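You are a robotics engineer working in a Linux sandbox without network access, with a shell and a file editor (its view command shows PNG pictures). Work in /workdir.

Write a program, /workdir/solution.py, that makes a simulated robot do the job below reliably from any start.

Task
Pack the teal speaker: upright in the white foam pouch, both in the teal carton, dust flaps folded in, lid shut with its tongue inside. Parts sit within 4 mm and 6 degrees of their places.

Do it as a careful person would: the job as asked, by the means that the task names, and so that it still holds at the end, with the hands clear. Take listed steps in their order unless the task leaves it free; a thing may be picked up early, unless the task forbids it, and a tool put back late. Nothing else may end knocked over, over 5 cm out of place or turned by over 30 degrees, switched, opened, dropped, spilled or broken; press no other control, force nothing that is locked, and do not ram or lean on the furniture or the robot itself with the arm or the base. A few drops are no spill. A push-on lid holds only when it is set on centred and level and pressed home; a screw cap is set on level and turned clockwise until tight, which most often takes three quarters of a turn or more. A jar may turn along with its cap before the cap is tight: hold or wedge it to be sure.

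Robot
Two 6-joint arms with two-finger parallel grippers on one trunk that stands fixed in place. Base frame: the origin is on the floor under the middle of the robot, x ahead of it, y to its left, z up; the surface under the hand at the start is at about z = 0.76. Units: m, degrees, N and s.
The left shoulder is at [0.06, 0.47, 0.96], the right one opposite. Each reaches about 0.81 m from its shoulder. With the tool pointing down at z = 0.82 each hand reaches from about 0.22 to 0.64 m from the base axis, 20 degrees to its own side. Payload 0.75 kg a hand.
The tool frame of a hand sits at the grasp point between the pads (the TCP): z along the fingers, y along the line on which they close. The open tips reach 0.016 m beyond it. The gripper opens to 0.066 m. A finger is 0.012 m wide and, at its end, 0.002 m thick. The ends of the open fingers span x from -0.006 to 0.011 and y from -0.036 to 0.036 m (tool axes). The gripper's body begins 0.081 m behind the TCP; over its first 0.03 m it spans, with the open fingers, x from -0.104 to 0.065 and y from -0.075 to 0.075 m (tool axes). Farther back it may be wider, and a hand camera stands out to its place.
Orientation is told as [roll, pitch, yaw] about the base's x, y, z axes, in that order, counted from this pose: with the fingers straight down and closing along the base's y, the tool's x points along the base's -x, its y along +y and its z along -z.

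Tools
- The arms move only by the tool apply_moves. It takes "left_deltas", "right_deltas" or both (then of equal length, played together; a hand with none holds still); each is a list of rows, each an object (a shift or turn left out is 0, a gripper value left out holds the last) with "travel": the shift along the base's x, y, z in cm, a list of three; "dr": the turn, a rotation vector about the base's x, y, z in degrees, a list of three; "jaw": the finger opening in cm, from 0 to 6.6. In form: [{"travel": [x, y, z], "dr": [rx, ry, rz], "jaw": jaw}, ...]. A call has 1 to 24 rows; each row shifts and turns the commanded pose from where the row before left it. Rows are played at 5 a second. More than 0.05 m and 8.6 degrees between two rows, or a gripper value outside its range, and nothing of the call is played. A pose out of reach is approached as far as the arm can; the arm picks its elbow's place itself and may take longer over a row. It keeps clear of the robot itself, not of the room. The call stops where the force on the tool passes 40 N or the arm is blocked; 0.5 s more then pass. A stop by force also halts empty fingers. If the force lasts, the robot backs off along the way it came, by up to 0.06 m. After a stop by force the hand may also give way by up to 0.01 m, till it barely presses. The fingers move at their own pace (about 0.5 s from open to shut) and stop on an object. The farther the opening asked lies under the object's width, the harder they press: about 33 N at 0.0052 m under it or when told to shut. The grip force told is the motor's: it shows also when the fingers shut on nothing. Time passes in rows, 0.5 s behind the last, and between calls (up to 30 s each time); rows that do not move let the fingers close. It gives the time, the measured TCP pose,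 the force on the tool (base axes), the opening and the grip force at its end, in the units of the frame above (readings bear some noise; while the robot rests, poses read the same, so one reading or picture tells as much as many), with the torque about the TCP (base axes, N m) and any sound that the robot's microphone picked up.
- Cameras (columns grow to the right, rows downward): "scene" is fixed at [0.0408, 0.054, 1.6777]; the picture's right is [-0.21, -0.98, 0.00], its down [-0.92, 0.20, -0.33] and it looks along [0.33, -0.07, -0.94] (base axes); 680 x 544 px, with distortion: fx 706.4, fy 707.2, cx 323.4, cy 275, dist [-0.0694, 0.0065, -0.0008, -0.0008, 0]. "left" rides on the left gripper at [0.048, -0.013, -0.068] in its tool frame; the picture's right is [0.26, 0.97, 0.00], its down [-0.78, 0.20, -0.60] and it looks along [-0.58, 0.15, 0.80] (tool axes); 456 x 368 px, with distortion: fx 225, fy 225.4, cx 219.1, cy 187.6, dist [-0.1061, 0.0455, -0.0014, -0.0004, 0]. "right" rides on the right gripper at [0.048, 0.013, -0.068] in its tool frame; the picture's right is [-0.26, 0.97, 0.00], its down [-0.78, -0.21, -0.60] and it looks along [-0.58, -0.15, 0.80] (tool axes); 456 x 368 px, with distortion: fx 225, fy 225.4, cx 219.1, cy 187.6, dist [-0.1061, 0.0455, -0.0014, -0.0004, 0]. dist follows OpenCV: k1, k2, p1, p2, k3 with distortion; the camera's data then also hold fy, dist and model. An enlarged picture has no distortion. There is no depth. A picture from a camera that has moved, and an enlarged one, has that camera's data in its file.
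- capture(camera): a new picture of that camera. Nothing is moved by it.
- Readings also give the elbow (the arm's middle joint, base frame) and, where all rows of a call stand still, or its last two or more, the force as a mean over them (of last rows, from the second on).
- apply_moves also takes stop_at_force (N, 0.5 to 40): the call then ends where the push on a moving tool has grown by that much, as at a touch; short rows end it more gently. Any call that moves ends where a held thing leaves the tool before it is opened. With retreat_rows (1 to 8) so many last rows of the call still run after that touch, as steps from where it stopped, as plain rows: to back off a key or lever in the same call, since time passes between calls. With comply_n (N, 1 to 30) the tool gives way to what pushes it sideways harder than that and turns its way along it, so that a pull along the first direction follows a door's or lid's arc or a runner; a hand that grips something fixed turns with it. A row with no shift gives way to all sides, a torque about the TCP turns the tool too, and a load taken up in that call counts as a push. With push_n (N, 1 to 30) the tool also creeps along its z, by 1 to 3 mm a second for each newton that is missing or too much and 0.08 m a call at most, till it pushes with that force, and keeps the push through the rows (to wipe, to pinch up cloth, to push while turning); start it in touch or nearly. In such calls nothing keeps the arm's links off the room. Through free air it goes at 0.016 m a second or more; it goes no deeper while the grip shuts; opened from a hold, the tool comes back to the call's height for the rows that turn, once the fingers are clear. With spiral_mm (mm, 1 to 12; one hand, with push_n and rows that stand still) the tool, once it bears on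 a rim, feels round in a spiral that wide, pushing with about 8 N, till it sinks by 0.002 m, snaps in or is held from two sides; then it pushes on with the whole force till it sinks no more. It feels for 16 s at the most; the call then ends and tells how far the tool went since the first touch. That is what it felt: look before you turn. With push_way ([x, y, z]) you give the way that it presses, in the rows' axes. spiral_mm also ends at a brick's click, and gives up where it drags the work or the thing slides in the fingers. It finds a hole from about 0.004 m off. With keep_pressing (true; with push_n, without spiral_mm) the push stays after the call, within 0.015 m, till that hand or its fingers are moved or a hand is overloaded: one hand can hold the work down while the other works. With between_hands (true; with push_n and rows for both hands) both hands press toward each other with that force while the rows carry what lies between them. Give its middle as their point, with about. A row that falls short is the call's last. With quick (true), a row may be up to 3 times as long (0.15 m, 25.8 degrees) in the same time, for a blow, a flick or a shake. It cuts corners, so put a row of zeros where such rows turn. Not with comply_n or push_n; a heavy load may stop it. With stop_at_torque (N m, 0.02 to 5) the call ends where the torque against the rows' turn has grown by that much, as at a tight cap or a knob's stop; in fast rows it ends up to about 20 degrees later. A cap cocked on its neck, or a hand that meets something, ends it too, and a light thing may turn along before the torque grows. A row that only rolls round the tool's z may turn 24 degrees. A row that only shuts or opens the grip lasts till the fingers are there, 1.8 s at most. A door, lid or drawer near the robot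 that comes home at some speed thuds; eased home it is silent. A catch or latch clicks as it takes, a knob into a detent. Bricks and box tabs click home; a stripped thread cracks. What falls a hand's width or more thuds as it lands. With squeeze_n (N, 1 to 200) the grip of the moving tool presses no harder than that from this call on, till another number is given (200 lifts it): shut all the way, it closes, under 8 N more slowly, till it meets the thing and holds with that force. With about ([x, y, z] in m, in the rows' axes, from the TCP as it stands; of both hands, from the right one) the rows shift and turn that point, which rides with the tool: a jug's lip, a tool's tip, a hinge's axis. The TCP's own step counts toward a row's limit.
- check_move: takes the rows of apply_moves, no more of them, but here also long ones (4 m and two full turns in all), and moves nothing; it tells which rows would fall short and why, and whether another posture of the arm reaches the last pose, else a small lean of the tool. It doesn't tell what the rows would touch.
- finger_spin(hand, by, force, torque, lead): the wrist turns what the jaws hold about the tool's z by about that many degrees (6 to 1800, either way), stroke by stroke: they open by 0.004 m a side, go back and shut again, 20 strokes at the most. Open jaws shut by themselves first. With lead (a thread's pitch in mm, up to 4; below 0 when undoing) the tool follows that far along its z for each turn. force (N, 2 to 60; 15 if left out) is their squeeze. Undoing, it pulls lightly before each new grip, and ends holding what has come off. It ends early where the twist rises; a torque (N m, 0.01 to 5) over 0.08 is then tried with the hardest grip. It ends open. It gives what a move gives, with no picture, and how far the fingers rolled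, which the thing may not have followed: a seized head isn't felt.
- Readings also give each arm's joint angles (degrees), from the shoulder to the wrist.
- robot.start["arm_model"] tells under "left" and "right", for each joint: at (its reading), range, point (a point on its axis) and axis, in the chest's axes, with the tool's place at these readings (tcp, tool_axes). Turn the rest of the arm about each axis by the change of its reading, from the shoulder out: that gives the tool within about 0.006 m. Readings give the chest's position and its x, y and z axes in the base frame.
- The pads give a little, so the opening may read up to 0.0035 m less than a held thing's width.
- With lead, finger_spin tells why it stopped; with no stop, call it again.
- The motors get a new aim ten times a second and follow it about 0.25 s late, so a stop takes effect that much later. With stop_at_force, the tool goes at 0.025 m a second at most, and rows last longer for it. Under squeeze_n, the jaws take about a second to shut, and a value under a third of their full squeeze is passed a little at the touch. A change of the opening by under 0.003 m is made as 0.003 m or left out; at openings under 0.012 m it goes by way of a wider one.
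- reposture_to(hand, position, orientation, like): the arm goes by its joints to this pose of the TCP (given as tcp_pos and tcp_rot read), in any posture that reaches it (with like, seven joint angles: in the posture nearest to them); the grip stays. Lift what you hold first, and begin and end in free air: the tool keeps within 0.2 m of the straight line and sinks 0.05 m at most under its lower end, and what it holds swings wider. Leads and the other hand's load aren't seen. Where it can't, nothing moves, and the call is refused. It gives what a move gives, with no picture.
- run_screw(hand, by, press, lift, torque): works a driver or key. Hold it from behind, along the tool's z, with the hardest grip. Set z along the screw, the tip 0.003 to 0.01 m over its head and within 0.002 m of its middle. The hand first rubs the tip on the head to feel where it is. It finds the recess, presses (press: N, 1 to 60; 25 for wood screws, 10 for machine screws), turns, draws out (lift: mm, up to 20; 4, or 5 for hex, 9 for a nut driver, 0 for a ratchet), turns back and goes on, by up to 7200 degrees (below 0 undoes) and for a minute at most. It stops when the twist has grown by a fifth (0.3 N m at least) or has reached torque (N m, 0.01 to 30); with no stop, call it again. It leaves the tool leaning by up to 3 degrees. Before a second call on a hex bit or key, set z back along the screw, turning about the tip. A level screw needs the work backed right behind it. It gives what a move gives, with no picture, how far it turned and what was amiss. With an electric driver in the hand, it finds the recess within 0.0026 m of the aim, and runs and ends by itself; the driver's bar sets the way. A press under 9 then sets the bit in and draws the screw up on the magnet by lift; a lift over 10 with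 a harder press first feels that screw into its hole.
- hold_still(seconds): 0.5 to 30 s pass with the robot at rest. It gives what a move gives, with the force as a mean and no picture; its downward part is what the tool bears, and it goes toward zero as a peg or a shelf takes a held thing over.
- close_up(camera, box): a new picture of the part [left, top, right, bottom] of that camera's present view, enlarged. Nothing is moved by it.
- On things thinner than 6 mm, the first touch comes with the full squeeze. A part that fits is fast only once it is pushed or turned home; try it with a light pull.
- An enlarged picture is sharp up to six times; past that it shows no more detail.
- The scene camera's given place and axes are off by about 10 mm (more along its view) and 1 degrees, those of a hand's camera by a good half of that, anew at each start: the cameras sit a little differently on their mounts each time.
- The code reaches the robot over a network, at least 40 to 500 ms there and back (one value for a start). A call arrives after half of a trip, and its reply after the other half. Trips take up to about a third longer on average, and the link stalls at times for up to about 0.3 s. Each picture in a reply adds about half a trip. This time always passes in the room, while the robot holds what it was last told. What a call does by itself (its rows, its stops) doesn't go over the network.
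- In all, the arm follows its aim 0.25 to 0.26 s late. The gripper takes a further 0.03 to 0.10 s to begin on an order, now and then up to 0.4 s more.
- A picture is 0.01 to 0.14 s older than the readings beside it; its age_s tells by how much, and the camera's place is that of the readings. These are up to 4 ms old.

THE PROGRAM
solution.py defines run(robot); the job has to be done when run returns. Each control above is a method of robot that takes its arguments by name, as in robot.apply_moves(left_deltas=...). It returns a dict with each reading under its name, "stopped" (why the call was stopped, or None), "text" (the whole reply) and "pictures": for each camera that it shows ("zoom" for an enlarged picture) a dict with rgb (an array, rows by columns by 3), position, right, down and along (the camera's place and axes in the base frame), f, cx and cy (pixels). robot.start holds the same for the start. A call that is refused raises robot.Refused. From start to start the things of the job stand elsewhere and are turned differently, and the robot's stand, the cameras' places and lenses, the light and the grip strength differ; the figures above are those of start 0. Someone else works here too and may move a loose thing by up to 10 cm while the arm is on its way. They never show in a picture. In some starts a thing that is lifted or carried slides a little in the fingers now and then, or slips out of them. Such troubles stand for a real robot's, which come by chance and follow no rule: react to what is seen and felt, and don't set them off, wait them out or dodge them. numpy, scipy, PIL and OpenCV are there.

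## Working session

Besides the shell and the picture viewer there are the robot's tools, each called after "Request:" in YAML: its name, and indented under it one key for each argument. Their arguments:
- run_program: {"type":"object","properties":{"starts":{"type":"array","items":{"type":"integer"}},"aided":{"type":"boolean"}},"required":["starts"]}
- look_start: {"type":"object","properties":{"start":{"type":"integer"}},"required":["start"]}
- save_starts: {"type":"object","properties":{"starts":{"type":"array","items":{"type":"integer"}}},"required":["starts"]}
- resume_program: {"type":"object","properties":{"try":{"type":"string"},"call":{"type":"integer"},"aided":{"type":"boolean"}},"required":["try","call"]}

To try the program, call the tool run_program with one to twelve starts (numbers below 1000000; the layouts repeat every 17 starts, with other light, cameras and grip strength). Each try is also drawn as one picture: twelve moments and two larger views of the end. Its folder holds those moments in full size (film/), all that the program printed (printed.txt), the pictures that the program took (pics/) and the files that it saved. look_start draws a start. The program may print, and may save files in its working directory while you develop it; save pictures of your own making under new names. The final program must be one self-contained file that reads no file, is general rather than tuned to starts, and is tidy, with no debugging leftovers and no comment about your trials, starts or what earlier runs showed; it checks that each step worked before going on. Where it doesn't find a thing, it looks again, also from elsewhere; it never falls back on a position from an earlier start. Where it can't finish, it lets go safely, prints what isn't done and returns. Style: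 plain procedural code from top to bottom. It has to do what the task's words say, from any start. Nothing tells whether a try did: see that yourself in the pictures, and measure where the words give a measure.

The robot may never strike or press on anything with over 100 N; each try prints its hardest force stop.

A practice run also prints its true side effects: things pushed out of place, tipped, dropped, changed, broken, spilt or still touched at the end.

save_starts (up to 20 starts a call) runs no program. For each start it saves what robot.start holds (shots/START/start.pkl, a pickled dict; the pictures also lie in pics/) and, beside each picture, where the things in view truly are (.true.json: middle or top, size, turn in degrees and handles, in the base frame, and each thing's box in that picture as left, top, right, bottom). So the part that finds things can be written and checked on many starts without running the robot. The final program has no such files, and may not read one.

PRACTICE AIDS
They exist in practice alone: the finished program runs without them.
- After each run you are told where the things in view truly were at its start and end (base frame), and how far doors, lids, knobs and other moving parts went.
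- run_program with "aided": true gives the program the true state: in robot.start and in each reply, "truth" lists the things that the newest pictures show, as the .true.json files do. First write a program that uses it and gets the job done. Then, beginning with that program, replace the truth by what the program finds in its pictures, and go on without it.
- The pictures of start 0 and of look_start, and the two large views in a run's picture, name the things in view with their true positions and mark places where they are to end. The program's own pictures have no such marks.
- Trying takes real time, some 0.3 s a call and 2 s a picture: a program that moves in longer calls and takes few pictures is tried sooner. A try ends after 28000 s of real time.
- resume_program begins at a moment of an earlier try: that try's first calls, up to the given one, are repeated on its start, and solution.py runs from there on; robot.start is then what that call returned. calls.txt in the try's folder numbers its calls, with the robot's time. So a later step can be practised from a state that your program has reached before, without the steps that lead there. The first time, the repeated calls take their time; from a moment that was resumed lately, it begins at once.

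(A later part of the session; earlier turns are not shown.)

```bash
cd /workdir; cat src/g_carry.py src/h_fold.py src/z_run.py; cat dev/build.sh dev/dbg.py dev/exp.py
```

```text
# ---------------------------------------------------------------- picking and placing

CARRY_HEIGHTS = (0.11, 0.135, 0.16, 0.19)
FLOOR = {'pouch': 0.0031, 'carton': 0.0015}


def carry(arm, things, H, heights=CARRY_HEIGHTS):
    """Bring the load to the pose H, at the lowest height that clears the other things."""
    points = obstacles(things)
    for height in heights:
        via = [lifted(arm, hand(arm), height), lifted(arm, H, height)]
        if all(room_for(arm, points, hand(arm, q)) > 0.01 for q in line_to(arm, via[1], 0.015, via[0])):
            break
    move(arm, [*via, H], step=0.025)


def lower(arm, above, H, point):
    """Go down from one pose to another, and come back if something is in the way."""
    now = hand(arm)
    astray = frame((now @ inv(above))[:3, :3], apply(H, point)) @ frame(p=-apply(H, point))
    move(arm, [astray @ H], step=0.012)
    if apply(hand(arm), point)[2] > apply(H, point)[2] + 0.005:
        move(arm, [now])
        raise Trouble('the %s hand met something on its way down' % arm['side'])


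def measure_hold(arm):
    """See how the load sits in the fingers; the empty pouch gives too much to be measured."""
    thing = arm['held']
    if arm['gap'] < 0.02:
        arm['held'] = None
        raise Trouble('the %s is not in the fingers' % thing['name'])
    if thing['name'] == 'pouch' and not thing['contents']:
        return
    pic, _ = hand_picture(arm, apply(hand(arm) @ arm['hold'], padded(thing['mesh'], 0.008)))
    T, quality = fit(pic, thing['mesh'], inv(arm['mount']) @ arm['hold'], in_hand(arm)[:1], (0.01, 0.05), 0.005)
    if quality < 0.3:
        raise Trouble('the %s has moved in the fingers' % thing['name'])
    arm['hold'] = arm['mount'] @ T


def pick(arm, things, name, hold):
    """Take a thing across its width so that it has the pose 'hold' in the hand."""
    thing = things[name]

    def over(rise, lean):
        return within_reach(arm, shift(z=rise) @ thing['pose'] @ inv(hold), TIP, lean * DEG)

    view_from_above(arm, things, name, yaw_of(thing['pose'] @ inv(hold) @ frame(DOWN)), doubt=0.03)
    move(arm, [over(0.04, 25)])
    look(arm, things, name, doubt=0.008)
    above = over(GRIP_DEPTH[name] + 0.007, 12)
    move(arm, [above], step=0.015)
    settle(arm, above, TIP)
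    lower(arm, above, over(0.001, 9), TIP)
    settle(arm, over(0, 9), TIP, within=0.0015)
    set_jaw(arm, 0, squeeze_n=25 if name == 'speaker' or thing['contents'] else 3)
    arm.update(held=thing, hold=inv(hand(arm)) @ thing['pose'])
    thing.update(pose=None, touches=thing['touches'] + 1)
    move(arm, [lifted(arm, hand(arm), 0.025)], step=0.012)
    measure_hold(arm)


def let_go(arm):
    """Ease the grip, open the fingers a little and rise; returns the load's last pose."""
    pose = hand(arm) @ arm['hold']
    set_jaw(arm, 0, squeeze_n=3)
    set_jaw(arm, min(2 * HALF_SIZE[arm['held']['name']][1] + 0.004, WIDE))
    arm['held'] = None
    move(arm, [lifted(arm, hand(arm), apply(hand(arm), TIP)[2] - TABLE + 0.04)], step=0.015, squeeze_n=200)
    return pose


def load_at(arm, pose, lean):
    return within_reach(arm, pose @ inv(arm['hold']), arm['hold'][:3, 3], lean * DEG)


def set_down(arm, things, place):
    """Stand the load on the bench."""
    thing = arm['held']
    carry(arm, things, load_at(arm, shift(z=0.02) @ place, 10), (0.02, *CARRY_HEIGHTS))
    measure_hold(arm)
    lower(arm, load_at(arm, shift(z=0.02) @ place, 10), load_at(arm, shift(z=-0.001) @ place, 3), arm['hold'][:3, 3])
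    pose = let_go(arm)
    thing['pose'] = frame(rz(yaw_of(pose)), [*pose[:2, 3], TABLE])
    view_from_above(arm, things, thing['name'])


def side_view(arm, things, container, H):
    """The pose beside H from which the camera best fixes a container's place, past the load."""
    thing, points, found = things[container], obstacles(things), []
    for aside, back, height in itertools.product((-0.115, -0.085, 0.085, 0.115), (-0.005, 0.025), (0.11, 0.15, 0.19)):
        V = lifted(arm, frame(p=H[:3, :2] @ [back, aside] * [1, 1, 0]) @ H, height)
        if reaches(arm, V) and room_for(arm, points, V) > 0.012:
            T = inv(V @ arm['mount']) @ thing['pose']
            edges = outline(thing['mesh'], T, in_hand(arm), step=0.005)
            seen = is_strong(edges) & in_view(arm['lens'], pixels(arm['lens'], apply(T, edges['P'])), 12)
            rows = np.c_[edges['N'][:, :2], np.cross(edges['P'], edges['N'])[:, 2] / 0.03][seen]
            firmness = np.linalg.eigvalsh(rows.T @ rows)[0]
            found.append((np.sqrt(abs(firmness)) - tilt_of(V @ inv(H)) / (15 * DEG) - 8 * height, V))
    if not found:
        raise Trouble('there is no view of the %s' % container)
    return max(found, key=lambda entry: entry[0])[1]


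def put_into(arm, things, container):
    """Lower the load into a container till the fingertips are at the rim, and let it go."""
    thing, target, rim = arm['held'], things[container], HEIGHT[container]
    flip = way_into([arm], things, thing['name'], container)[3]

    def at(height, lean):
        return load_at(arm, target['pose'] @ flip @ shift(z=height), lean)

    carry(arm, things, side_view(arm, things, container, at(rim + 0.015, 15)))
    look(arm, things, container, doubt=0.025)
    carry(arm, things, at(rim + 0.015, 15))
    measure_hold(arm)
    foot = arm['hold'][:3, 3]
    move(arm, [at(rim + 0.007, 8)])
    settle(arm, at(rim + 0.007, 8), foot)
    lower(arm, at(rim + 0.007, 8), at(rim - 0.012, 6), foot)
    tips = apply(inv(arm['hold']), TIP + [(-0.005, 0, 0), (0.005, 0, 0)])[:, 2].min()
    lower(arm, at(rim - 0.012, 6), at(rim + 0.007 - tips, 3), foot)
    settle(arm, at(rim + 0.002 - tips, 3), foot)
    let_go(arm)
    thing['pose'] = target['pose'] @ flip @ shift(z=FLOOR[container])
    target['touches'] += 1
    check_seat(arm, things, thing['name'], container)


def check_seat(arm, things, name, container):
    """See that a thing sits in its container; from then on it counts as a part of it."""
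    thing, target = things[name], things[container]
    seat = inv(target['pose']) @ thing['pose']
    pic, T = view_from_above(arm, things, container, doubt=0.015)
    U, quality = fit(pic, thing['mesh'], T @ seat, [*in_hand(arm), moved(target['shell'], T)], (0.005, 0.02), 0.004)
    seat = inv(T) @ U
    print(name, quality, to_six(seat) * np.repeat([1000, 1 / DEG], 3))
    target['contents'].append(moved(thing['mesh'], seat))
    shape(target, target['shell'])
    del things[name]


# ---------------------------------------------------------------- folding
# A hinge's frame has x along the crease and y towards the carton's middle.

HINGES = [frame(rz(end * np.pi / 2), [end * FLAP_HINGE[0], -0.004, FLAP_HINGE[1]]) for end in (1, -1)]
HINGES += [shift(0, *LID_HINGE)]
LENGTHS = (FLAP_LENGTH, FLAP_LENGTH, LID_LENGTH)
LAP = 0.012    # how far a fingertip reaches past the free edge that it pushes


def stroke(length, start, end):
    """The way of a fingertip that gets behind a flap, lifts it and presses it down."""
    def arc(radius, angle):
        return np.array([0, radius * np.cos(angle), radius * np.sin(angle)])

    upright, step = min(start, np.pi / 2), 0.005 / length
    way = [arc(length, a) - [0, 0, LAP + 0.01 * (a - upright)] for a in np.arange(start, upright, -step)]
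    way += [arc(length - LAP, a) for a in np.linspace(upright, end, int((upright - end) / step) + 2)]
    return [way[0] + [0, -0.008, 0], *way]


def stroke_poses(arm, things, part, way):
    """The open hand's poses that take one fingertip along a way, and how awkward they are."""
    hinge, best = things['carton']['pose'] @ HINGES[part], (np.inf, None)
    for flip, side in zip(FLIPS, (-1, 1)):
        tip = TIP + [0, side * WIDE / 2, 0]
        poses = [leaned(arm, hinge @ frame(flip[:3, :3] @ DOWN, p) @ frame(p=-tip), tip, 25 * DEG) for p in way]
        if all(H is not None for H in poses):
            spins = np.array([joints_for(arm, H)[5] for H in poses])
            cost = max(tilt_of(H @ frame(DOWN)) for H in poses) / (5 * DEG) + (np.abs(spins).max() / (120 * DEG)) ** 2
            best = min(best, (cost, poses), key=lambda entry: entry[0])
    return best


def fold(arm, things, part, end):
    """Fold a dust flap or the lid in to that angle with the inside of one open finger."""
    carton = things['carton']
    way = stroke(LENGTHS[part], carton['folds'][part], end)
    poses = stroke_poses(arm, things, part, way)[1]
    if poses is None:
        raise Trouble('the %s arm does not reach round the carton' % arm['side'])
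    move(arm, [lifted(arm, hand(arm), OVER_ALL), lifted(arm, poses[0], OVER_ALL), poses[0]], jaw=WIDE)
    settle(arm, poses[0], TIP, within=0.003)
    carton['touches'] += 1
    return poses


# ---------------------------------------------------------------- the job

def distance(arm, thing):
    return norm((thing['pose'][:3, 3] - arm['shoulder'])[:2])


def give_way(arms, arm):
    for other in arms:
        if other is not arm:
            park(other)


def take_stock(robot, arms, things, error):
    """Find the things; returns the work area and the scene camera's error, seen by a hand."""
    area = np.array(work_area(survey(robot, arms, things), things))
    sighted = {name: thing['pose'] for name, thing in things.items() if thing['pose'] is not None}
    for name in sighted:
        things[name]['pose'] = shift(*error) @ sighted[name]
    if not any(arm['held'] for arm in arms):
        name = 'pouch' if 'pouch' in things else 'carton'
        arm = min(arms, key=lambda arm: distance(arm, things[name]))
        if is_ready(arm):
            view_from_above(arm, things, name, doubt=0.03)
        else:
            get_ready(arm, things, name)
        error = (things[name]['pose'] - sighted.pop(name))[:2, 3]
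        for name in sighted:
            things[name]['pose'] = shift(*error) @ sighted[name]
    return area + error, error


def make_ready(arms, arm, things):
    give_way(arms, arm)
    if not is_ready(arm):
        names = [name for name in things if name != 'speaker']
        get_ready(arm, things, min(names, key=lambda name: distance(arm, things[name]) - 0.15 * (name == 'pouch')))


def carry_next(arms, things, area):
    name, arm, hold, goal = next_move(arms, things, area)
    make_ready(arms, arm, things)
    if not arm['held']:
        pick(arm, things, name, hold)
    if isinstance(goal, str):
        put_into(arm, things, goal)
    else:
        set_down(arm, things, goal)


def run(robot):
    arms, things = [new_arm(robot, side) for side in ('left', 'right')], new_things()
    area, error = None, np.zeros(2)
    for _ in range(3):
        try:
            area, error = take_stock(robot, arms, things, error)
            while transfers(things):
                carry_next(arms, things, area)
            break
        except Trouble as trouble:
            print(trouble)
    return arms, things
#!/bin/sh
cat /workdir/src/*.py > /workdir/main.py
"""Development wrapper: logs truth, calls and fit overlays of main.py."""
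import sys, time, pickle, os; sys.path.insert(0, '/workdir')
import numpy as np, cv2
import main as m
from main import *
from PIL import Image
np.set_printoptions(precision=2, suppress=True, linewidth=200)
S = dict(truth={}, n=0, calls=0, out=open('dbg.txt', 'w'), t0=time.time(), fits=[])
NAMES = {'teal carton': 'carton', 'white foam pouch': 'pouch', 'teal speaker': 'speaker', 'left teal dust flap': 'f+', 'right teal dust flap': 'f-', 'teal carton lid': 'lid', 'tongue of the teal carton': 'tongue'}
def log(*a):
    print(f"[{S['calls']}]", *a, file=S['out'], flush=True)
def note(r):
    for t in r.get('truth') or []:
        if t['name'] in NAMES: S['truth'][NAMES[t['name']]] = t
def state(short=False):
    o = []
    for n, t in sorted(S['truth'].items()):
        if short and n not in ('pouch', 'speaker'): continue
        o.append(f"{n} {t['now']}" if 'now' in t else f"{n[:3]} {np.round(np.array(t['centre'])*1000).astype(int).tolist()} {t.get('yaw')} t{t.get('tilt')}")
    return ' '.join(o)
def true_pose(n):
    t = S['truth'][n]; return frame(rz(t['yaw']*DEG), [*t['centre'][:2], t['centre'][2]-t['size'][2]/2])
def six(T): x = to_six(T); return np.r_[x[:3]*1000, x[3:]/DEG]
class Proxy:
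    def __init__(s, robot): s.r = robot; s.start = robot.start; s.Refused = robot.Refused; note(robot.start)
    def __getattr__(s, k):
        f = getattr(s.r, k)
        def call(**kw):
            r = f(**kw); S['calls'] += 1; note(r); S['clock'] = r.get('clock', S.get('clock', 0))
            extra = [l for l in r['text'].split('\n') if l and not l.startswith(('left_', 'right_', 'chest', 'clock', 'taken', 'left joints', 'right joints', 'truth')) and 'times;' not in l]
            if r.get('stopped') or extra: log('  !', k, r.get('stopped'), ' | '.join(extra)[:300])
            return r
        return call
def overlay(pic, mesh, T, others, q, use=None):
    e = m.outline(mesh, T, others); img = pic['rgb'].copy()
    for p, s in zip(pixels(pic, apply(T, e['P'])), is_strong(e)):
        if np.abs(p).max() < 3000: cv2.circle(img, tuple(np.round(p*16).astype(int)), 16, (255, 0, 0) if s else (0, 0, 255), -1, cv2.LINE_AA, 4)
    cv2.putText(img, f"{S['n']} c{S['calls']} q{q:.2f}", (4, 16), 0, 0.55, (255, 255, 0), 2)
    Image.fromarray(img).save(f"fit_{S['n']:03d}.jpg", quality=85); S['n'] += 1
_fit = m.fit
def fit(pic, mesh, T, others=(), *a, **k):
    U, q = _fit(pic, mesh, T, others, *a, **k); overlay(pic, mesh, U, others, q); S['q'] = q
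    return U, q
m.fit = fit
def wrap(name, before=None, after=None):
    f = getattr(m, name)
    def g(*a, **k):
        x = before(*a, **k) if before else None
        try: r = f(*a, **k)
        except Trouble as e: log('FAIL', name, e, 'fit', S['n']-1, S.get('q')); raise
        if after: after(x, r, *a, **k)
        return r
    setattr(m, name, g); globals()[name] = g
def clock(): return S.get('clock', 0)
def after_look(before, r, arm, things, name, *a, **k):
    T = hand(arm) @ arm['mount'] @ r[1]
    log('look', arm['side'][0], name, 'fit', S['n']-1, f"q{S['q']:.2f}", 'change', six(inv(before) @ things[name]['pose'])[[0, 1, 2, 5]].round(1), 'tilt', (T[:2, 2]/DEG).round(1),
        *(('vs truth', ((things[name]['pose']-true_pose(name))[:3, 3]*1000).round(1)) if name in S['truth'] else ()))
wrap('look', lambda arm, things, name, *a, **k: things[name]['pose'], after_look)
wrap('find_fingers', None, lambda x, r, arm: log('fingers', arm['side'][0], f'q{r[1]:.2f}', six(inv(arm['given']) @ r[0])))
wrap('find_in_scene', None, lambda x, r, robot, pic, thing: log('scene', thing['name'], f"q{S.get('q', 0):.2f}", None if r is None else six(r)[[0, 1, 5]].round()))
err = lambda arm, H, point: ((apply(hand(arm), point)-apply(H, point))*1000).round(1)
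def before_settle(arm, H, point, **k): S['settle'] = (H, point, [err(arm, H, point)])
def after_settle(x, r, arm, H, point, **k): log('  settle', *S.pop('settle')[2], 'turn', six(inv(H) @ hand(arm))[3:].round(1))
wrap('settle', before_settle, after_settle)
wrap('drive', None, lambda x, r, arm, *a, **k: 'settle' in S and S['settle'][2].append(err(arm, *S['settle'][:2])))
wrap('set_jaw', None, lambda x, r, arm, gap, **k: log('  jaw', gap, k, arm['gap'], r.get(arm['side']+'_finger_force')))
wrap('lower', None, lambda x, r, arm, above, H, point: log('  lower', err(arm, H, point)))
wrap('measure_hold', lambda arm: arm['hold'], lambda x, r, arm: log('hold', 'fit', S['n']-1, f"q{S['q']:.2f}", 'gap', arm['gap'], 'change', six(inv(x @ shift(z=0.08)) @ arm['hold'] @ shift(z=0.08)).round(1), 'tips', (apply(inv(arm['hold']), TIP)*1000).round(1), state(True)))
wrap('next_move', None, lambda x, r, *a: log('== move', r[0], r[1]['side'], 'pitch', round(tilt_of(frame(DOWN) @ r[2])/DEG), r[3] if isinstance(r[3], str) else six(r[3])[[0, 1, 5]].round(), f't={clock()} real={time.time()-S["t0"]:.0f}'))
def checkpoint(arms, things, area=None, *a):
    pickle.dump(([{k: v for k, v in arm.items() if k != 'robot'} for arm in arms], things, area, S['truth']), open(f"ck_{S['calls']}.pkl", 'wb'))
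    log('checkpoint', S['calls'], state(), f't={clock()} real={time.time()-S["t0"]:.0f}')
def restore(robot, run, call):
    arms, things, area, truth = pickle.load(open(f'/workdir/runs/{run}/ck_{call}.pkl', 'rb'))
    S['calls'] = call; S['truth'] = truth; robot = Proxy(robot)
    for arm in arms:
        arm['robot'] = robot
        if 'sag' not in arm: arm['sag'] = arm['lead']-arm['way']*PLAY
    return robot, arms, things, area
wrap('carry_next', None, lambda x, r, *a: checkpoint(*a))
from dbg import *
class X:
    def __init__(s, robot, run='012_start5', call=156):
        s.robot, s.arms, s.things, s.area = restore(robot, run, call); s.arm = s.arms[0]; s.carton = s.things['carton']
    def see(s, tag, H=None, tip=TIP):
        s.robot.capture(camera='left'); t = S['truth']
        log(tag, f't={clock()}', None if H is None else err(s.arm, H, tip), 'F', S.get('F'), 'car', (np.array(t['carton']['centre'])*1000).round(), t['carton']['yaw'], 't', t['carton'].get('tilt'), [t[k]['now'] for k in ('f+', 'f-', 'lid', 'tongue')])
    def poses_for(s, hinge, way, gap):
        arm = s.arm; hinge, best = s.carton['pose'] @ hinge, (np.inf, None)
        for flip, side in zip(FLIPS, (-1, 1)):
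            poses = [leaned(arm, hinge @ frame(flip[:3, :3] @ DOWN, p) @ frame(p=-TIP-[0, side*gap/2, 0]), TIP, 25 * DEG) for p in way]
            if all(H is not None for H in poses):
                best = min(best, (np.abs([joints_for(arm, H)[5] for H in poses]).max(), poses), key=lambda e: e[0])
        return best[1]
    def play(s, poses, n, tag):
        for idx in np.array_split(np.arange(len(poses)), n):
            r = drive(s.arm, [joints_for(s.arm, poses[i]) for i in idx], touching=True); S['F'] = r['left_force']; s.see(tag, poses[idx[-1]])
    def up(s, h=OVER_ALL): move(s.arm, [lifted(s.arm, hand(s.arm), h)]); s.see('up')
    def flaps(s):
        arm = s.arm
        for part in (0, 1):
            poses = s.poses_for(HINGES[part], stroke(FLAP_LENGTH, 135*DEG, 0), 0.036)
            move(arm, [lifted(arm, hand(arm), OVER_ALL), lifted(arm, poses[0], OVER_ALL), poses[0]], jaw=0.036)
            settle(arm, poses[0], TIP, within=0.002)
            drive(arm, [joints_for(arm, H) for H in poses[1:]], touching=True)
        s.up(0.16)
def slanted(p, az, lean, gap_side=0):
    return frame(rz(az+np.pi) @ ry(-lean) @ DOWN, p) @ frame(p=-TIP)
def arc(r, a): return np.array([0, LID_HINGE[0]+r*np.cos(a)-0.005*np.sin(a), LID_HINGE[1]+r*np.sin(a)+0.005*np.cos(a)])
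def apex(a): return np.array([0, LID_HINGE[0]+LID_LENGTH*np.cos(a), LID_HINGE[1]+LID_LENGTH*np.sin(a)])
def nudge(arm, d, rows=1, **k):
    r = arm['robot'].apply_moves(**{arm['side']+'_deltas': [dict(travel=(np.array(d)*100/rows).tolist())]*rows+[{}]}, **k)
    arm['aim'] = shift(*d) @ arm['aim']; arm['q'] = inverse(arm, tool_read(r, arm['side'])); S['F'] = r[arm['side']+'_force']
    return r
def now(k): return S['truth'][k]['now']
def peek(robot, cam='left'):
    robot.capture(camera=cam); return now('lid'), now('tongue')
```

```bash
cd /workdir; cat runs/020_start5/solution.py; echo ------; cat runs/030_start5/solution.py; echo -----; cat runs/030_start5/dbg.txt; echo ----; cat runs/020_start5/dbg.txt | cut -c1-220; cat dev/mock.py dev/mock_sol.py
```

```text
import sys; sys.path.insert(0, '/workdir/dev')
from exp import *
def run(robot):
    x = X(robot); L, R = x.arms; carton = x.carton; robot = x.robot
    def folds(*f): carton['folds'] = np.array(f)*DEG; shape(carton, carton_mesh(carton['folds'])); carton['mesh'] = dict(carton['mesh'], E=carton['shell']['E'])
    now = lambda k: S['truth'][k]['now']
    folds(133, 133, 152.5, 100)
    view_from_above(L, x.things, 'carton')
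    place = frame(rz(0), [0.35, 0.10, TABLE])
    def vertical(p): return min((frame(f[:3, :3] @ DOWN, p) @ frame(p=-TIP) for f in FLIPS), key=lambda g: abs(joints_for(L, carton['pose'] @ g)[5]))
    grip = vertical([0, 0.03425, 0.103])
    over = lambda z: within_reach(L, shift(z=z) @ carton['pose'] @ grip, TIP, 25*DEG)
    move(L, [over(0.025)], jaw=0.026); settle(L, over(0.025), TIP); move(L, [over(0)], step=0.012)
    set_jaw(L, 0, squeeze_n=20)
    move(L, [over(0.012), shift(z=0.012) @ place @ grip], step=0.012)
    move(L, [shift(z=-0.001) @ place @ grip], step=0.008, touching=True)
    carton['pose'] = levelled(hand(L) @ inv(grip), 0); carton['touches'] += 1
    set_jaw(L, 0.02); move(L, [shift(z=0.04) @ hand(L)], step=0.015, squeeze_n=200)
    view_from_above(L, x.things, 'carton'); log(state()); CL = carton['pose']
    grip = vertical(apex(152.5*DEG) + [0, 0, 0.002])
    move(L, [over(0.03)], jaw=0.036); settle(L, over(0.03), TIP); move(L, [over(0.002)], step=0.012); settle(L, over(0), TIP, below=0.002); x.see('at tongue', over(0)); log(tilt_of(hand(L) @ frame(DOWN))/DEG)
    set_jaw(L, 0, squeeze_n=15); x.see('pinched'); robot.hold_still(seconds=4); x.see('held')
    set_jaw(L, 0.036); x.see('open'); x.up(); assert now('tongue') < 88
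    x.flaps()
    poses = x.poses_for(HINGES[2], stroke(LID_LENGTH+0.004, (now('lid')-2)*DEG, 84*DEG), WIDE)
    move(L, [lifted(L, poses[0], OVER_ALL+0.01), shift(y=-0.008, z=0.03) @ poses[0], shift(y=-0.008) @ poses[0]], jaw=WIDE)
    drive(L, [joints_for(L, H) for H in poses[1:]], touching=True); x.see('prefold'); x.up(0.22); assert now('lid') < 110
    folds(42, 42, now('lid'), now('tongue'))
    hold = lambda z, y=0.015: CL @ slanted([0, y, 0.1205+z], 90*DEG, 60*DEG)
    move(L, [hold(0.06, 0.10)], jaw=0.062)
    try: look(L, x.things, 'carton'); CL = carton['pose']
    except Trouble: pass
    CR = CL; push = lambda a, r=0.052: CR @ slanted(arc(r, a*DEG), -90*DEG, 60*DEG)
    move(R, [shift(y=-0.07, z=0.02) @ push(115)])
    try: look(R, x.things, 'carton'); CR = carton['pose']
    except Trouble: pass
    pickle.dump((CL, CR), open('poses.pkl', 'wb'))
    move(L, [hold(0.03)], step=0.015); settle(L, hold(0.03), TIP, within=0.002)
    move(L, [hold(0)], step=0.012, touching=True); x.see('hold', hold(0))
    move(R, [push(115)], jaw=0.0); settle(R, push(115), TIP, within=0.002)
    def go(a, b):
        r = drive(R, [joints_for(R, push(u)) for u in np.linspace(a, b, int(abs(a-b)/4)+2)[1:]], touching=True); S['F'] = r['right_force']
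        x.see(f'push {b} {err(R, push(b), TIP)}')
    go(115, 48)
    move(L, [hold(0.008, 0.05), hold(0.008, 0.07)], step=0.015); x.see('released')
    go(48, 20); checkpoint(x.arms, x.things)
    corner = TIP - [0.005, 0, 0]
    tuck = lambda y, z=0.1225: CL @ slanted([0, y+0.0025, z-0.0043], 90*DEG, 60*DEG)
    move(L, [tuck(0.047)], step=0.01); settle(L, tuck(0.047), TIP, below=0.001); x.see('before', tuck(0.047))
    for y in np.arange(0.040, 0.022, -0.0015):
        drive(L, [joints_for(L, tuck(y))], touching=True, rest=1); x.see(f'tuck {y*1000:.1f}', tuck(y))
        if now('tongue') > 97.5: break
    at = 20
    while now('lid') > 10.5 and at > 4:
        go(at, at-3); at -= 3
    move(L, [tuck(0.06)], step=0.01); x.see('away')
    go(at, -3); robot.hold_still(seconds=1)
    move(R, [shift(z=0.06) @ hand(R)]); x.see('end'); robot.hold_still(seconds=10); x.see('later')
    checkpoint(x.arms, x.things)
------
import sys; sys.path.insert(0, '/workdir/dev')
from exp import *
def run(robot):
    x = X(robot, '020_start5', 215); L, R = x.arms; robot = x.robot
    CL, CR = pickle.load(open('/workdir/runs/020_start5/poses.pkl', 'rb'))
    push = lambda a, r=0.046: CR @ slanted(arc(r, a*DEG), -90*DEG, 60*DEG)
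    def go(a, b, r=0.046): drive(R, [joints_for(R, push(u, r)) for u in np.linspace(a, b, int(abs(a-b)/4)+2)[1:]], touching=True)
    front = lambda: apply(inv(CL) @ hand(L), TIP)
    def tongue(a, t): return np.array([-34+66.7*np.cos(a*DEG)+16*np.sin((a+90-t)*DEG)+0.75, 118+66.7*np.sin(a*DEG)-16*np.cos((a+90-t)*DEG)])
    def steps(tag, arm, d, done, n=20):
        o = []
        for _ in range(n):
            nudge(arm, d(*peek.last) if callable(d) else d); peek.last = peek(robot)
            o.append('%.1f/%.1f' % peek.last + '[%.1f,%.1f]' % tuple(tongue(*peek.last)) + ('(%.1f,%.1f)' % tuple(front()[1:]*1000) if arm is L else ''))
            if done(*peek.last): break
        log(tag, *o)
    go(20, 9, 0.052); peek.last = peek(robot)
    steps('unfold', R, lambda a, t: [0, 0, -0.001], lambda a, t: t <= 58)
    nudge(R, [0, -0.02, 0.04], 3); x.see('free'); go(50, 50)
    lean = 32*DEG
    def shoe(y, z):
        return min((CL @ frame(rx(-lean) @ f[:3, :3] @ DOWN, [0, y, z]) @ frame(p=-TIP) for f in FLIPS), key=lambda H: abs(joints_for(L, H)[5]))
    ty, tz = tongue(*peek(robot))/1000
    move(L, [shift(y=0.03, z=0.03) @ hand(L), shoe(0.07, 0.15)], jaw=0.0, squeeze_n=3); x.see('above')
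    move(L, [shoe(ty+0.018, tz+0.004)], step=0.012); settle(L, shoe(ty+0.018, tz+0.004), TIP, below=0.002, within=0.002)
    move(L, [shoe(ty+0.006, tz-0.003)], step=0.005); x.see('before', shoe(ty+0.006, tz-0.003)); peek.last = peek(robot)
    def step(a, t):
        dy = np.clip((32.6-tongue(a, t)[0])*0.7, -2, 0)/1000
        return [0, dy, np.clip((0.1215-front()[2])*0.6, -0.0015, 0.001)]
    steps('in', L, step, lambda a, t: tongue(a, t)[0] < 33.1 and front()[2] < 0.1235, 14)
    go(50, peek.last[0]+5); peek.last = peek(robot); log('right near', peek.last)
    steps('down', R, [0, 0.0005, -0.0018], lambda a, t: a <= 10.5, 12)
    nudge(L, [0, 0.02, 0.015], 3); x.see('away')
    steps('shut', R, [0, 0, -0.003], lambda a, t: a <= 0, 6)
    steps('release', R, [0, 0, 0.007], lambda a, t: a > 16, 5)
    nudge(R, [0, -0.02, 0.04], 3); x.see('end')
    robot.hold_still(seconds=20); x.see('later')
    checkpoint(x.arms, x.things)
-----
[225] unfold 5.0/63.9[41.5,110.1] 5.7/67.1[40.8,110.6] 5.0/63.8[41.5,110.1] 3.7/56.0[43.1,109.6]
[227] free t=420.0 None F [6.8, 10.0, -4.5] car [362. 106. 819.] 1.0 t 0 [4.4, 4.4, 25.5, 62.5]
[232] above t=429.1 None F [6.8, 10.0, -4.5] car [362. 106. 819.] 1.0 t 0 [4.4, 4.4, 25.5, 62.5]
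[233]   settle [-0.6 -0.2  0.9] turn [0. 0. 0.]
[235] before t=433.1 [0.5 0.1 0.6] F [6.8, 10.0, -4.5] car [362. 106. 819.] 1.0 t 0 [4.4, 4.4, 25.5, 62.5]
[245]   ! apply_moves None heard: thud
[258] in 25.5/62.5[39.7,137.1](43.6,133.0) 25.8/65.0[39.2,136.9](42.1,131.2) 27.1/74.2[37.0,136.7](40.0,129.8) 28.3/85.8[34.1,136.1](37.0,129.1) 28.1/90.7[33.0,135.2](35.7,126.8) 28.2/93.3[32.3,135.0](35.1,126.3) 28.1/94.8[31.9,134.7](34.6,125.6) 28.1/96.6[31.5,134.5](34.1,124.4) 28.0/97.6[31.2,134.3](33.7,124.0) 28.2/99.0[30.8,134.4](33.3,123.7) 27.2/100.1[30.8,133.2](33.1,121.9)
[260] right near (27.0, 100.1)
[280] down 26.9/100.1[30.9,132.9] 26.7/100.1[30.9,132.6] 25.1/102.5[30.6,130.7] 23.8/104.2[30.4,129.1] 19.9/108.6[29.8,124.7] 18.1/110.0[29.6,122.7] 17.5/110.0[29.7,122.1] 16.9/110.0[29.7,121.4] 15.8/110.0[29.8,120.2] 8.2/110.0[29.5,111.9]
[282] away t=478.3 None F [5.4, -4.9, -2.7] car [362. 106. 819.] 1.0 t 0 [4.4, 1.7, 7.9, 93.5]
[285]   ! apply_moves None heard: thud, thud
[286] shut 3.7/91.1[34.0,106.3] -0.0/87.8[34.1,102.0]
[296] release -0.0/87.8[34.1,102.0] -0.0/87.8[34.1,102.0] 0.0/87.8[34.1,102.0] 0.0/87.8[34.1,102.0] 0.0/87.8[34.1,102.0]
[298] end t=493.7 None F [6.3, 8.3, -3.1] car [362. 106. 819.] 1.0 t 0 [4.4, 0.6, 0.0, 87.8]
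[300] later t=515.2 None F [6.3, 8.3, -3.1] car [362. 106. 819.] 1.0 t 0 [4.4, 0.6, 0.0, 87.8]
[300] checkpoint 300 car [362, 106, 819] 1.0 t0 f+ 4.4 f- 0.6 lid 0.0 pou [359, 106, 809] -1.0 t0 spe [358, 106, 816] -2.0 t0 tongue 87.8 t=515.2 real=383
----
[158] look l carton fit 0 q0.97 change [-1.1 -0.   1.5  0.1] tilt [-0.1  1. ] vs truth [-11.6  -4.5   0.1]
[160]   settle [-1.8  2.  -0.7] [-0.2 -0.2 -1.8] turn [0.4 0.1 0.3]
[162]   jaw 0 {'squeeze_n': 20} 0.0006 23.3
[165]   jaw 0.02 {} 0.0204 0.1
[168] look l carton fit 1 q0.98 change [0.4 0.6 0.  0.1] tilt [0.1 0.8] vs truth [-11.4  -3.9  -0.1]
[168] car [362, 104, 819] 1.0 t0 f+ 133.2 f- 133.0 lid 152.2 pou [360, 104, 809] -2.0 t0 spe [358, 105, 816] -3.0 t0 tongue 100.4
[170]   settle [-2.1  1.9 -2.6] [-0.1  0.2 -2.4] turn [-0.  -0.5 -0.1]
[172]   settle [1.5 0.3 2.1] [-0.3  0.3 -1.1] turn [-0.2  0.1  0.1]
[173] at tongue t=319.7 [-0.3  0.3 -1.1] F None car [362. 104. 819.] 1.0 t 0 [133.2, 133.0, 152.2, 100.4]
[173] 0.2249365590864088
[174]   ! apply_moves None heard: thud
[174]   jaw 0 {'squeeze_n': 15} 0.0008 12.1
[175] pinched t=322.6 None F None car [362. 105. 819.] 0.0 t 0 [133.2, 133.0, 154.3, 63.8]
[177] held t=328.1 None F None car [362. 105. 819.] 0.0 t 0 [133.2, 133.1, 153.9, 63.4]
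[178]   jaw 0.036 {} 0.0358 0.1
[179] open t=330.2 None F None car [362. 105. 819.] 0.0 t 0 [133.2, 133.1, 153.9, 80.0]
[181] up t=332.6 None F None car [362. 105. 819.] 0.0 t 0 [133.2, 133.1, 153.9, 80.0]
[187]   settle [0.2 0.1 1.2] [-1.3 -2.4  0.3] [-0.8  0.6  1.4] [-0.8 -0.   1.8] [ 2.5 -1.4  2.2] [ 0.2  1.4 -2. ] turn [ 0.3  0.2 -0.2]
[188]   ! apply_moves None heard: thud
[190]   settle [ 0.8 -0.3  2.1] [-0.  -0.9  1.1] turn [-0.2 -0.4 -0. ]
[191]   ! apply_moves None heard: thud
[193] up t=361.1 None F None car [362. 105. 819.] 0.0 t 0 [42.7, 42.3, 154.1, 80.5]
[196] prefold t=371.8 None F None car [362. 106. 819.] 1.0 t 0 [43.0, 42.6, 85.9, 81.1]
[198] up t=374.1 None F None car [362. 106. 819.] 1.0 t 0 [43.1, 42.7, 105.4, 81.2]
[202] FAIL look the carton is not where it was seen before fit 3 0.6331360946745562
[204] look r carton fit 4 q0.69 change [9.2 2.4 0.2 2.4] tilt [ 0.  -1.7] vs truth [-2.2 -3.5  0.1]
[206]   settle [-3.4 -0.2 -5.5] [0.4 0.6 0.4] turn [-0.2  0.1  0.4]
[207]   ! apply_moves None heard: thud
[208] hold t=394.8 [-0.3  1.7 -0. ] F None car [362. 106. 819.] 1.0 t 0 [-0.0, 1.6, 105.7, 81.2]
[209]   settle [-0.7 -1.3 -3.1] turn [-0.2  0.3  0.2]
[211] push 48 [ 0.9  1.1 -1.4] t=401.6 None F [-5.9, -8.4, 0.4] car [362. 106. 819.] 1.0 t 0 [-0.0, 1.4, 51.8, 81.6]
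[213] released t=404.8 None F [-5.9, -8.4, 0.4] car [362. 106. 819.] 1.0 t 0 [10.2, 10.2, 51.4, 81.8]
[215] push 20 [ 0.4  0.8 -2.1] t=408.1 None F [-4.4, -6.6, 1.7] car [362. 106. 819.] 1.0 t 0 [3.3, 3.3, 18.5, 81.9]
[215] checkpoint 215 car [362, 106, 819] 1.0 t0 f+ 3.3 f- 3.3 lid 18.5 pou [359, 106, 809] -1.0 t0 spe [358, 106, 816] -2.0 t0 tongue 81.9 t=408.1 real=430
[220]   settle [-2.2 -0.4 -1.9] [ 1.6  0.2 -1.2] [-1.2 -0.3  2.8] [-0.5 -0.6 -1.6] [ 0.3 -0.1  1.5] turn [-0.   0.1  0.3]
[221] before t=415.8 [ 0.3 -0.1  1.5] F [-4.4, -6.6, 1.7] car [362. 106. 819.] 1.0 t 0 [3.3, 3.3, 18.5, 82.2]
[223] tuck 40.0 t=417.7 [-0.7  0.8 -2.9] F [-4.4, -6.6, 1.7] car [362. 106. 819.] 1.0 t 0 [3.3, 3.3, 18.5, 82.3]
[225] tuck 38.5 t=419.6 [ 0.4  0.8 -2.2] F [-4.4, -6.6, 1.7] car [362. 107. 819.] 1.0 t 0 [3.4, 3.4, 19.3, 85.0]
[227] tuck 37.0 t=421.6 [ 0.6  2.2 -1.8] F [-4.4, -6.6, 1.7] car [363. 107. 819.] 0.0 t 0 [3.5, 3.5, 19.7, 86.2]
[229] tuck 35.5 t=423.4 [ 0.6  3.3 -1.9] F [-4.4, -6.6, 1.7] car [363. 107. 819.] 0.0 t 0 [3.5, 3.5, 20.1, 88.3]
[231] tuck 34.0 t=425.3 [ 0.9  3.9 -2.1] F [-4.4, -6.6, 1.7] car [363. 107. 819.] 0.0 t 0 [3.5, 3.5, 20.1, 89.6]
[233] tuck 32.5 t=427.2 [ 1.2  4.7 -2.1] F [-4.4, -6.6, 1.7] car [363. 106. 819.] 0.0 t 0 [3.5, 3.5, 20.1, 89.8]
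[235] tuck 31.0 t=429.0 [ 2.1  5.4 -2. ] F [-4.4, -6.6, 1.7] car [364. 105. 819.] 1.0 t 0 [3.5, 3.5, 20.1, 89.8]
[237] tuck 29.5 t=430.9 [ 2.6  6.  -2.2] F [-4.4, -6.6, 1.7] car [365. 105. 819.] 1.0 t 0 [3.5, 3.5, 20.1, 89.7]
[239] tuck 28.0 t=432.8 [ 3.   6.8 -2.2] F [-4.4, -6.6, 1.7] car [365. 104. 819.] 1.0 t 0 [3.5, 3.5, 20.1, 89.8]
[241] tuck 26.5 t=434.7 [ 3.7  7.  -2.2] F [-4.4, -6.6, 1.7] car [366. 103. 819.] 1.0 t 0 [3.5, 3.5, 20.0, 90.0]
[243] tuck 25.0 t=436.5 [ 4.4  7.5 -2.2] F [-4.4, -6.6, 1.7] car [367. 102. 819.] 1.0 t 0 [3.5, 3.5, 20.0, 90.0]
[245] tuck 23.5 t=438.4 [ 5.2  8.1 -2.1] F [-4.4, -6.6, 1.7] car [367. 101. 819.] 1.0 t 0 [3.5, 3.5, 20.0, 90.1]
[247] tuck 22.0 t=440.3 [ 5.8  8.8 -1.9] F [-4.4, -6.6, 1.7] car [368. 100. 819.] 1.0 t 0 [3.5, 3.5, 20.0, 90.0]
[249] push 17 [ 6.4 -0.2  4.1] t=442.0 None F [6.0, 5.5, 0.2] car [368.  99. 819.] 1.0 t 0 [3.5, 3.5, 20.0, 89.7]
[251] push 14 [ 6.7 -0.9  6.5] t=443.6 None F [2.6, -3.0, 8.5] car [369.  99. 819.] 1.0 t 0 [3.5, 3.5, 19.9, 89.8]
[253] push 11 [ 6.9 -1.7  8.9] t=445.3 None F [-4.2, -9.1, 9.0] car [369.  99. 819.] 1.0 t 0 [3.5, 3.5, 19.8, 89.8]
[255] push 8 [ 8.1 -0.3 12.6] t=447.3 None F [-4.2, -11.9, 8.5] car [369.  99. 819.] 1.0 t 0 [3.5, 3.5, 19.8, 90.0]
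[257] push 5 [ 8.2 -0.6 15.1] t=449.0 None F [1.0, -3.9, 11.2] car [369.  99. 819.] 1.0 t 0 [3.5, 3.5, 19.8, 90.1]
[259] push 2 [ 8.5 -0.6 16.6] t=450.7 None F [-4.6, -9.3, 12.5] car [369.  99. 819.] 1.0 t 0 [3.3, 3.3, 18.3, 87.7]
[260]   ! apply_moves None heard: thud, thud, thud
[261] away t=453.2 None F [-4.6, -9.3, 12.5] car [368.  98. 819.] 2.0 t 0 [0.6, 0.6, -0.0, 0.5]
[263] push -3 [-0.4  1.4  3.8] t=455.1 None F [-0.1, -1.2, 5.4] car [368.  98. 819.] 2.0 t 0 [0.6, 0.6, -0.0, 0.5]
[266] end t=459.5 None F [-0.1, -1.2, 5.4] car [368.  98. 819.] 2.0 t 0 [3.9, 3.9, 22.5, 18.7]
[268] later t=470.9 None F [-0.1, -1.2, 5.4] car [368.  98. 819.] 2.0 t 0 [3.9, 3.9, 22.5, 18.7]
[268] checkpoint 268 car [368, 98, 819] 2.0 t0 f+ 3.9 f- 3.9 lid 22.5 pou [366, 97, 809] 0.0 t0 spe [364, 97, 816] -2.0 t0 tongue 18.7 t=470.9 real=745
"""A kinematic stand-in for the simulator: renders the program's own meshes. For logic tests only."""
import sys, json, pickle, copy; sys.path.insert(0, '/workdir')
import numpy as np, cv2
import main as m
from main import *
COL = {DARK: (35, 35, 38), SHADE: (120, 120, 118), WHITE: (235, 235, 230), TEAL: (10, 170, 165)}
N = {'teal carton': 'carton', 'white foam pouch': 'pouch', 'teal speaker': 'speaker'}
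def render(meshes, view, f, cx, cy, size, edge):
    w, h = size; S = 2; img = np.zeros((h*S, w*S, 3), np.uint8); img[:] = (150, 120, 80); zb = np.zeros((h*S, w*S), np.float32)
    table = slab(rect(edge, 0.9, -0.7, 0.7), TABLE-0.02, TABLE, [DARK]*3)
    u, v = np.meshgrid((np.arange(w*S)-(S-1)/2)/S, (np.arange(h*S)-(S-1)/2)/S)
    d = np.stack([(u-cx)/f, (v-cy)/f, np.ones_like(u)], -1).astype(np.float32) @ np.float32(view[:3, :3].T)
    t = (TABLE-view[2, 3])/np.minimum(d[..., 2], -1e-6); img[view[0, 3]+t*d[..., 0] > edge] = (48, 46, 46)
    mesh = moved(join(meshes), inv(view)); C = mesh['V'][mesh['F']]
    for c, col in zip(C, mesh['C']):
        vol = np.linalg.det(c)
        if vol >= 0 or c[:, 2].max() < 0.005: continue
        if c[:, 2].min() < 0.003: x0, y0, x1, y1 = 0, 0, w*S, h*S
        else:
            p = (c[:, :2]/c[:, 2:]*f+[cx, cy])*S
            x0, y0 = np.maximum(p.min(0)-2, 0).astype(int); x1, y1 = np.minimum(p.max(0)+3, [w*S, h*S]).astype(int)
        if x1 <= x0 or y1 <= y0: continue
        X, Y = np.float32((u[0, x0:x1]-cx)/f)[None], np.float32((v[y0:y1, 0]-cy)/f)[:, None]
        e = [np.cross(c[i], c[i-1]) for i in range(3)]; a, b, cc = (np.float32(k[0])*X+np.float32(k[1])*Y+np.float32(k[2]) for k in e)
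        near = (a+b+cc)/np.float32(-vol); ok = (a >= 0) & (b >= 0) & (cc >= 0) & (near > zb[y0:y1, x0:x1])
        zb[y0:y1, x0:x1][ok] = near[ok]; img[y0:y1, x0:x1][ok] = (12, 12, 12) if col == 99 else COL[col]
    return cv2.resize(img, (w, h), interpolation=cv2.INTER_AREA)
class Mock:
    class Refused(Exception): pass
    def __init__(s, layout, hook=None, edge=0.2):
        s.start = pickle.load(open(f'/workdir/shots/{layout}/start.pkl', 'rb')); s.hook = hook; s.edge = edge
        s.pose = {N[t['name']]: frame(rz(t['yaw']*DEG), [*t['centre'][:2], TABLE]) for t in json.load(open(f'/workdir/shots/{layout}/pics/000_scene.true.json'))['things'] if t['name'] in N}
        s.folds = OPEN_FOLDS.copy(); s.inside = {}; s.clock = 0; s.n = 0; s.held = {}; s.events = []
        s.tool = {k: tool_read(s.start, k) for k in ('left', 'right')}; s.gap = {k: WIDE for k in s.tool}
        s.given = {k: inv(s.tool[k]) @ camera_of(s.start['pictures'][k]) for k in s.tool}
        s.mount = {k: s.given[k] @ shift(0.004, -0.003, 0.002) for k in s.tool}
        s.arm = {k: new_arm(s, k) for k in s.tool}
        s.cmd = dict(s.tool); s.q = {k: a['q'].copy() for k, a in s.arm.items()}; s.rng = np.random.default_rng(layout)
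        for p in s.start['pictures'].values(): p.pop('dist', None); p.pop('fy', None)
    def place(s, n, T):
        for k, c in s.inside.items():
            if c == n: s.place(k, T @ inv(s.pose[n]) @ s.pose[k])
        s.pose[n] = T
    def reply(s, **k):
        r = dict(stopped=None, text='', clock=round(s.clock, 1), **k); s.n += 1
        for side, T in s.tool.items():
            r[side+'_tcp_pos'] = T[:3, 3].round(4).tolist(); r[side+'_tcp_rot'] = Rotation.from_matrix(T[:3, :3] @ DOWN).as_euler('xyz', degrees=True).round(1).tolist()
            r[side+'_grip_width'] = s.gap[side]; r[side+'_force'] = [0, 0, 0]
        r['truth'] = [dict(name=k, centre=(s.pose[n][:3, 3]+[0, 0, HEIGHT[n]/2]).tolist(), size=[0, 0, HEIGHT[n]], yaw=round(yaw_of(s.pose[n])/DEG), tilt=round(tilt_of(s.pose[n])/DEG)) for k, n in N.items()]
        if s.hook: s.hook(s)
        return r
    def drop(s, side):
        n, _ = s.held.pop(side); T = s.pose[n]; z = TABLE
        for c in ('pouch', 'carton'):
            if c != n and s.inside.get(c) != n and norm((s.pose[c]-T)[:2, 3]) < 0.02 and n != 'carton' and n not in s.inside:
                s.inside[n] = c; z = s.pose[c][2, 3]+FLOOR[c]
        s.events.append(f'{n} falls {(T[2,3]-z)*1000:.0f} into {s.inside.get(n)}'); s.place(n, frame(rz(yaw_of(T)), [*T[:2, 3], z]))
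    def apply_moves(s, left_deltas=None, right_deltas=None, **k):
        for side, rows in (('left', left_deltas), ('right', right_deltas)):
            for row in rows or []:
                t, d = np.array(row.get('travel', [0, 0, 0]))/100, np.array(row.get('dr', [0, 0, 0]))*DEG
                assert len(rows) <= 24 and norm(t) <= 0.05 and norm(d) <= 8.6*DEG and 0 <= row.get('jaw', 1) <= 6.6000001
                s.cmd[side] = frame(turn(d) @ s.cmd[side][:3, :3], s.cmd[side][:3, 3]+t); s.clock += 0.2
                qc = inverse(s.arm[side], s.cmd[side]); P = np.array([.27, .92, .2, .1, .25, .15])*DEG
                if qc[2] < 13*DEG or (np.abs(qc[[3, 5]]) > 175*DEG).any(): s.events.append(f'limit {np.round(qc/DEG)}')
                s.q[side] = np.clip(s.q[side], qc-P, qc+P)+s.rng.normal(0, 0.03*DEG, 6); T = s.tool[side] = forward(s.arm[side], s.q[side])
                if side in s.held: s.place(s.held[side][0], T @ s.held[side][1])
                if 'jaw' in row:
                    if side in s.held:
                        if row['jaw']/100 > s.gap[side]: s.drop(side); s.gap[side] = row['jaw']/100
                    else:
                        s.gap[side] = row['jaw']/100
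                        for n in ('pouch', 'speaker'):
                            p = apply(inv(s.pose[n]) @ T, TIP)
                            if row['jaw'] < 5 and abs(p[0]) < 0.03 and abs(p[1]) < 0.008 and 0.03 < p[2] < HEIGHT[n]-0.004 and side not in s.held:
                                s.held[side] = (n, inv(T) @ s.pose[n]); s.gap[side] = 2*HALF_SIZE[n][1]; s.inside.pop(n, None)
                s.touch(side)
        s.clock += 0.6
        return s.reply()
    def touch(s, side):
        for sign in (1, -1):
            tip = apply(inv(s.pose['carton']) @ s.tool[side], TIP+[0, sign*s.gap[side]/2, 0])
            for i, (y, z, x, L) in enumerate([(FLAP_HINGE[0]-tip[0], tip[2]-FLAP_HINGE[1], tip[1], FLAP_LENGTH), (FLAP_HINGE[0]+tip[0], tip[2]-FLAP_HINGE[1], tip[1], FLAP_LENGTH), (tip[1]-LID_HINGE[0], tip[2]-LID_HINGE[1], tip[0], LID_LENGTH)]):
                a = np.arctan2(z, y)
                if abs(x) < 0.02 and 0.015 < np.hypot(y, z) < L and 0 < s.folds[i]-a < 25*DEG and s.tool[side][2, 3] < 0.97 and side not in s.held: s.folds[i] = max(a, 0)
    def picture(s, camera, box=None):
        lens = s.start['pictures'][camera]; h, w = lens['rgb'].shape[:2]
        told = camera_of(lens) if camera == 'scene' else s.tool[camera] @ s.given[camera]
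        view = told @ shift(0.004, -0.003, 0.005) if camera == 'scene' else s.tool[camera] @ s.mount[camera]
        box = box or [0, 0, w, h]; k = min(w/(box[2]-box[0]), h/(box[3]-box[1]), 6); size = (int((box[2]-box[0])*k), int((box[3]-box[1])*k))
        f, cx, cy = lens['f']*k, (lens['cx']-box[0])*k, (lens['cy']-box[1])*k
        meshes = [moved(speaker_mesh(), s.pose['speaker']), moved(pouch_mesh(), s.pose['pouch']), moved(carton_mesh(s.folds), s.pose['carton'])]
        for side in s.tool: g = fingers_mesh(s.gap[side]); meshes.append(moved(dict(g, C=g['C']*0+99), s.tool[side]))
        s.clock += 0.1
        return dict(rgb=render(meshes, view, f, cx, cy, size, s.edge), position=told[:3, 3], right=told[:3, 0], down=told[:3, 1], along=told[:3, 2], f=f, cx=cx, cy=cy)
    def capture(s, camera): return s.reply(pictures={camera: s.picture(camera)})
    def close_up(s, camera, box): return s.reply(pictures={'zoom': s.picture(camera, box)})
    def hold_still(s, seconds): return s.reply()
    def report(s):
        six = lambda T: (to_six(T)*np.repeat([1000, 1/DEG], 3)).round(1)[[0, 1, 2, 5]].tolist()
        return f"t={s.clock:.0f} calls={s.n} {s.events} spe {six(inv(s.pose['pouch']) @ s.pose['speaker'])} pou {six(inv(s.pose['carton']) @ s.pose['pouch'])} folds {(s.folds/DEG).round()}"
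if __name__ == '__main__':
    import os; os.makedirs('/tmp/mock', exist_ok=True); os.chdir('/tmp/mock'); sys.path.insert(0, '/workdir/dev'); import dbg
    for layout in map(int, sys.argv[1:]):
        r = Mock(layout); m.run(dbg.Proxy(r)); print(layout, r.report())
import sys, os; sys.path[:0] = ['/workdir', '/workdir/dev']; os.makedirs('/tmp/mock', exist_ok=True); os.chdir('/tmp/mock')
from mock import *
import solution
for layout in map(int, sys.argv[1:]):
    r = Mock(layout); solution.run(r); print(layout, r.report())
```

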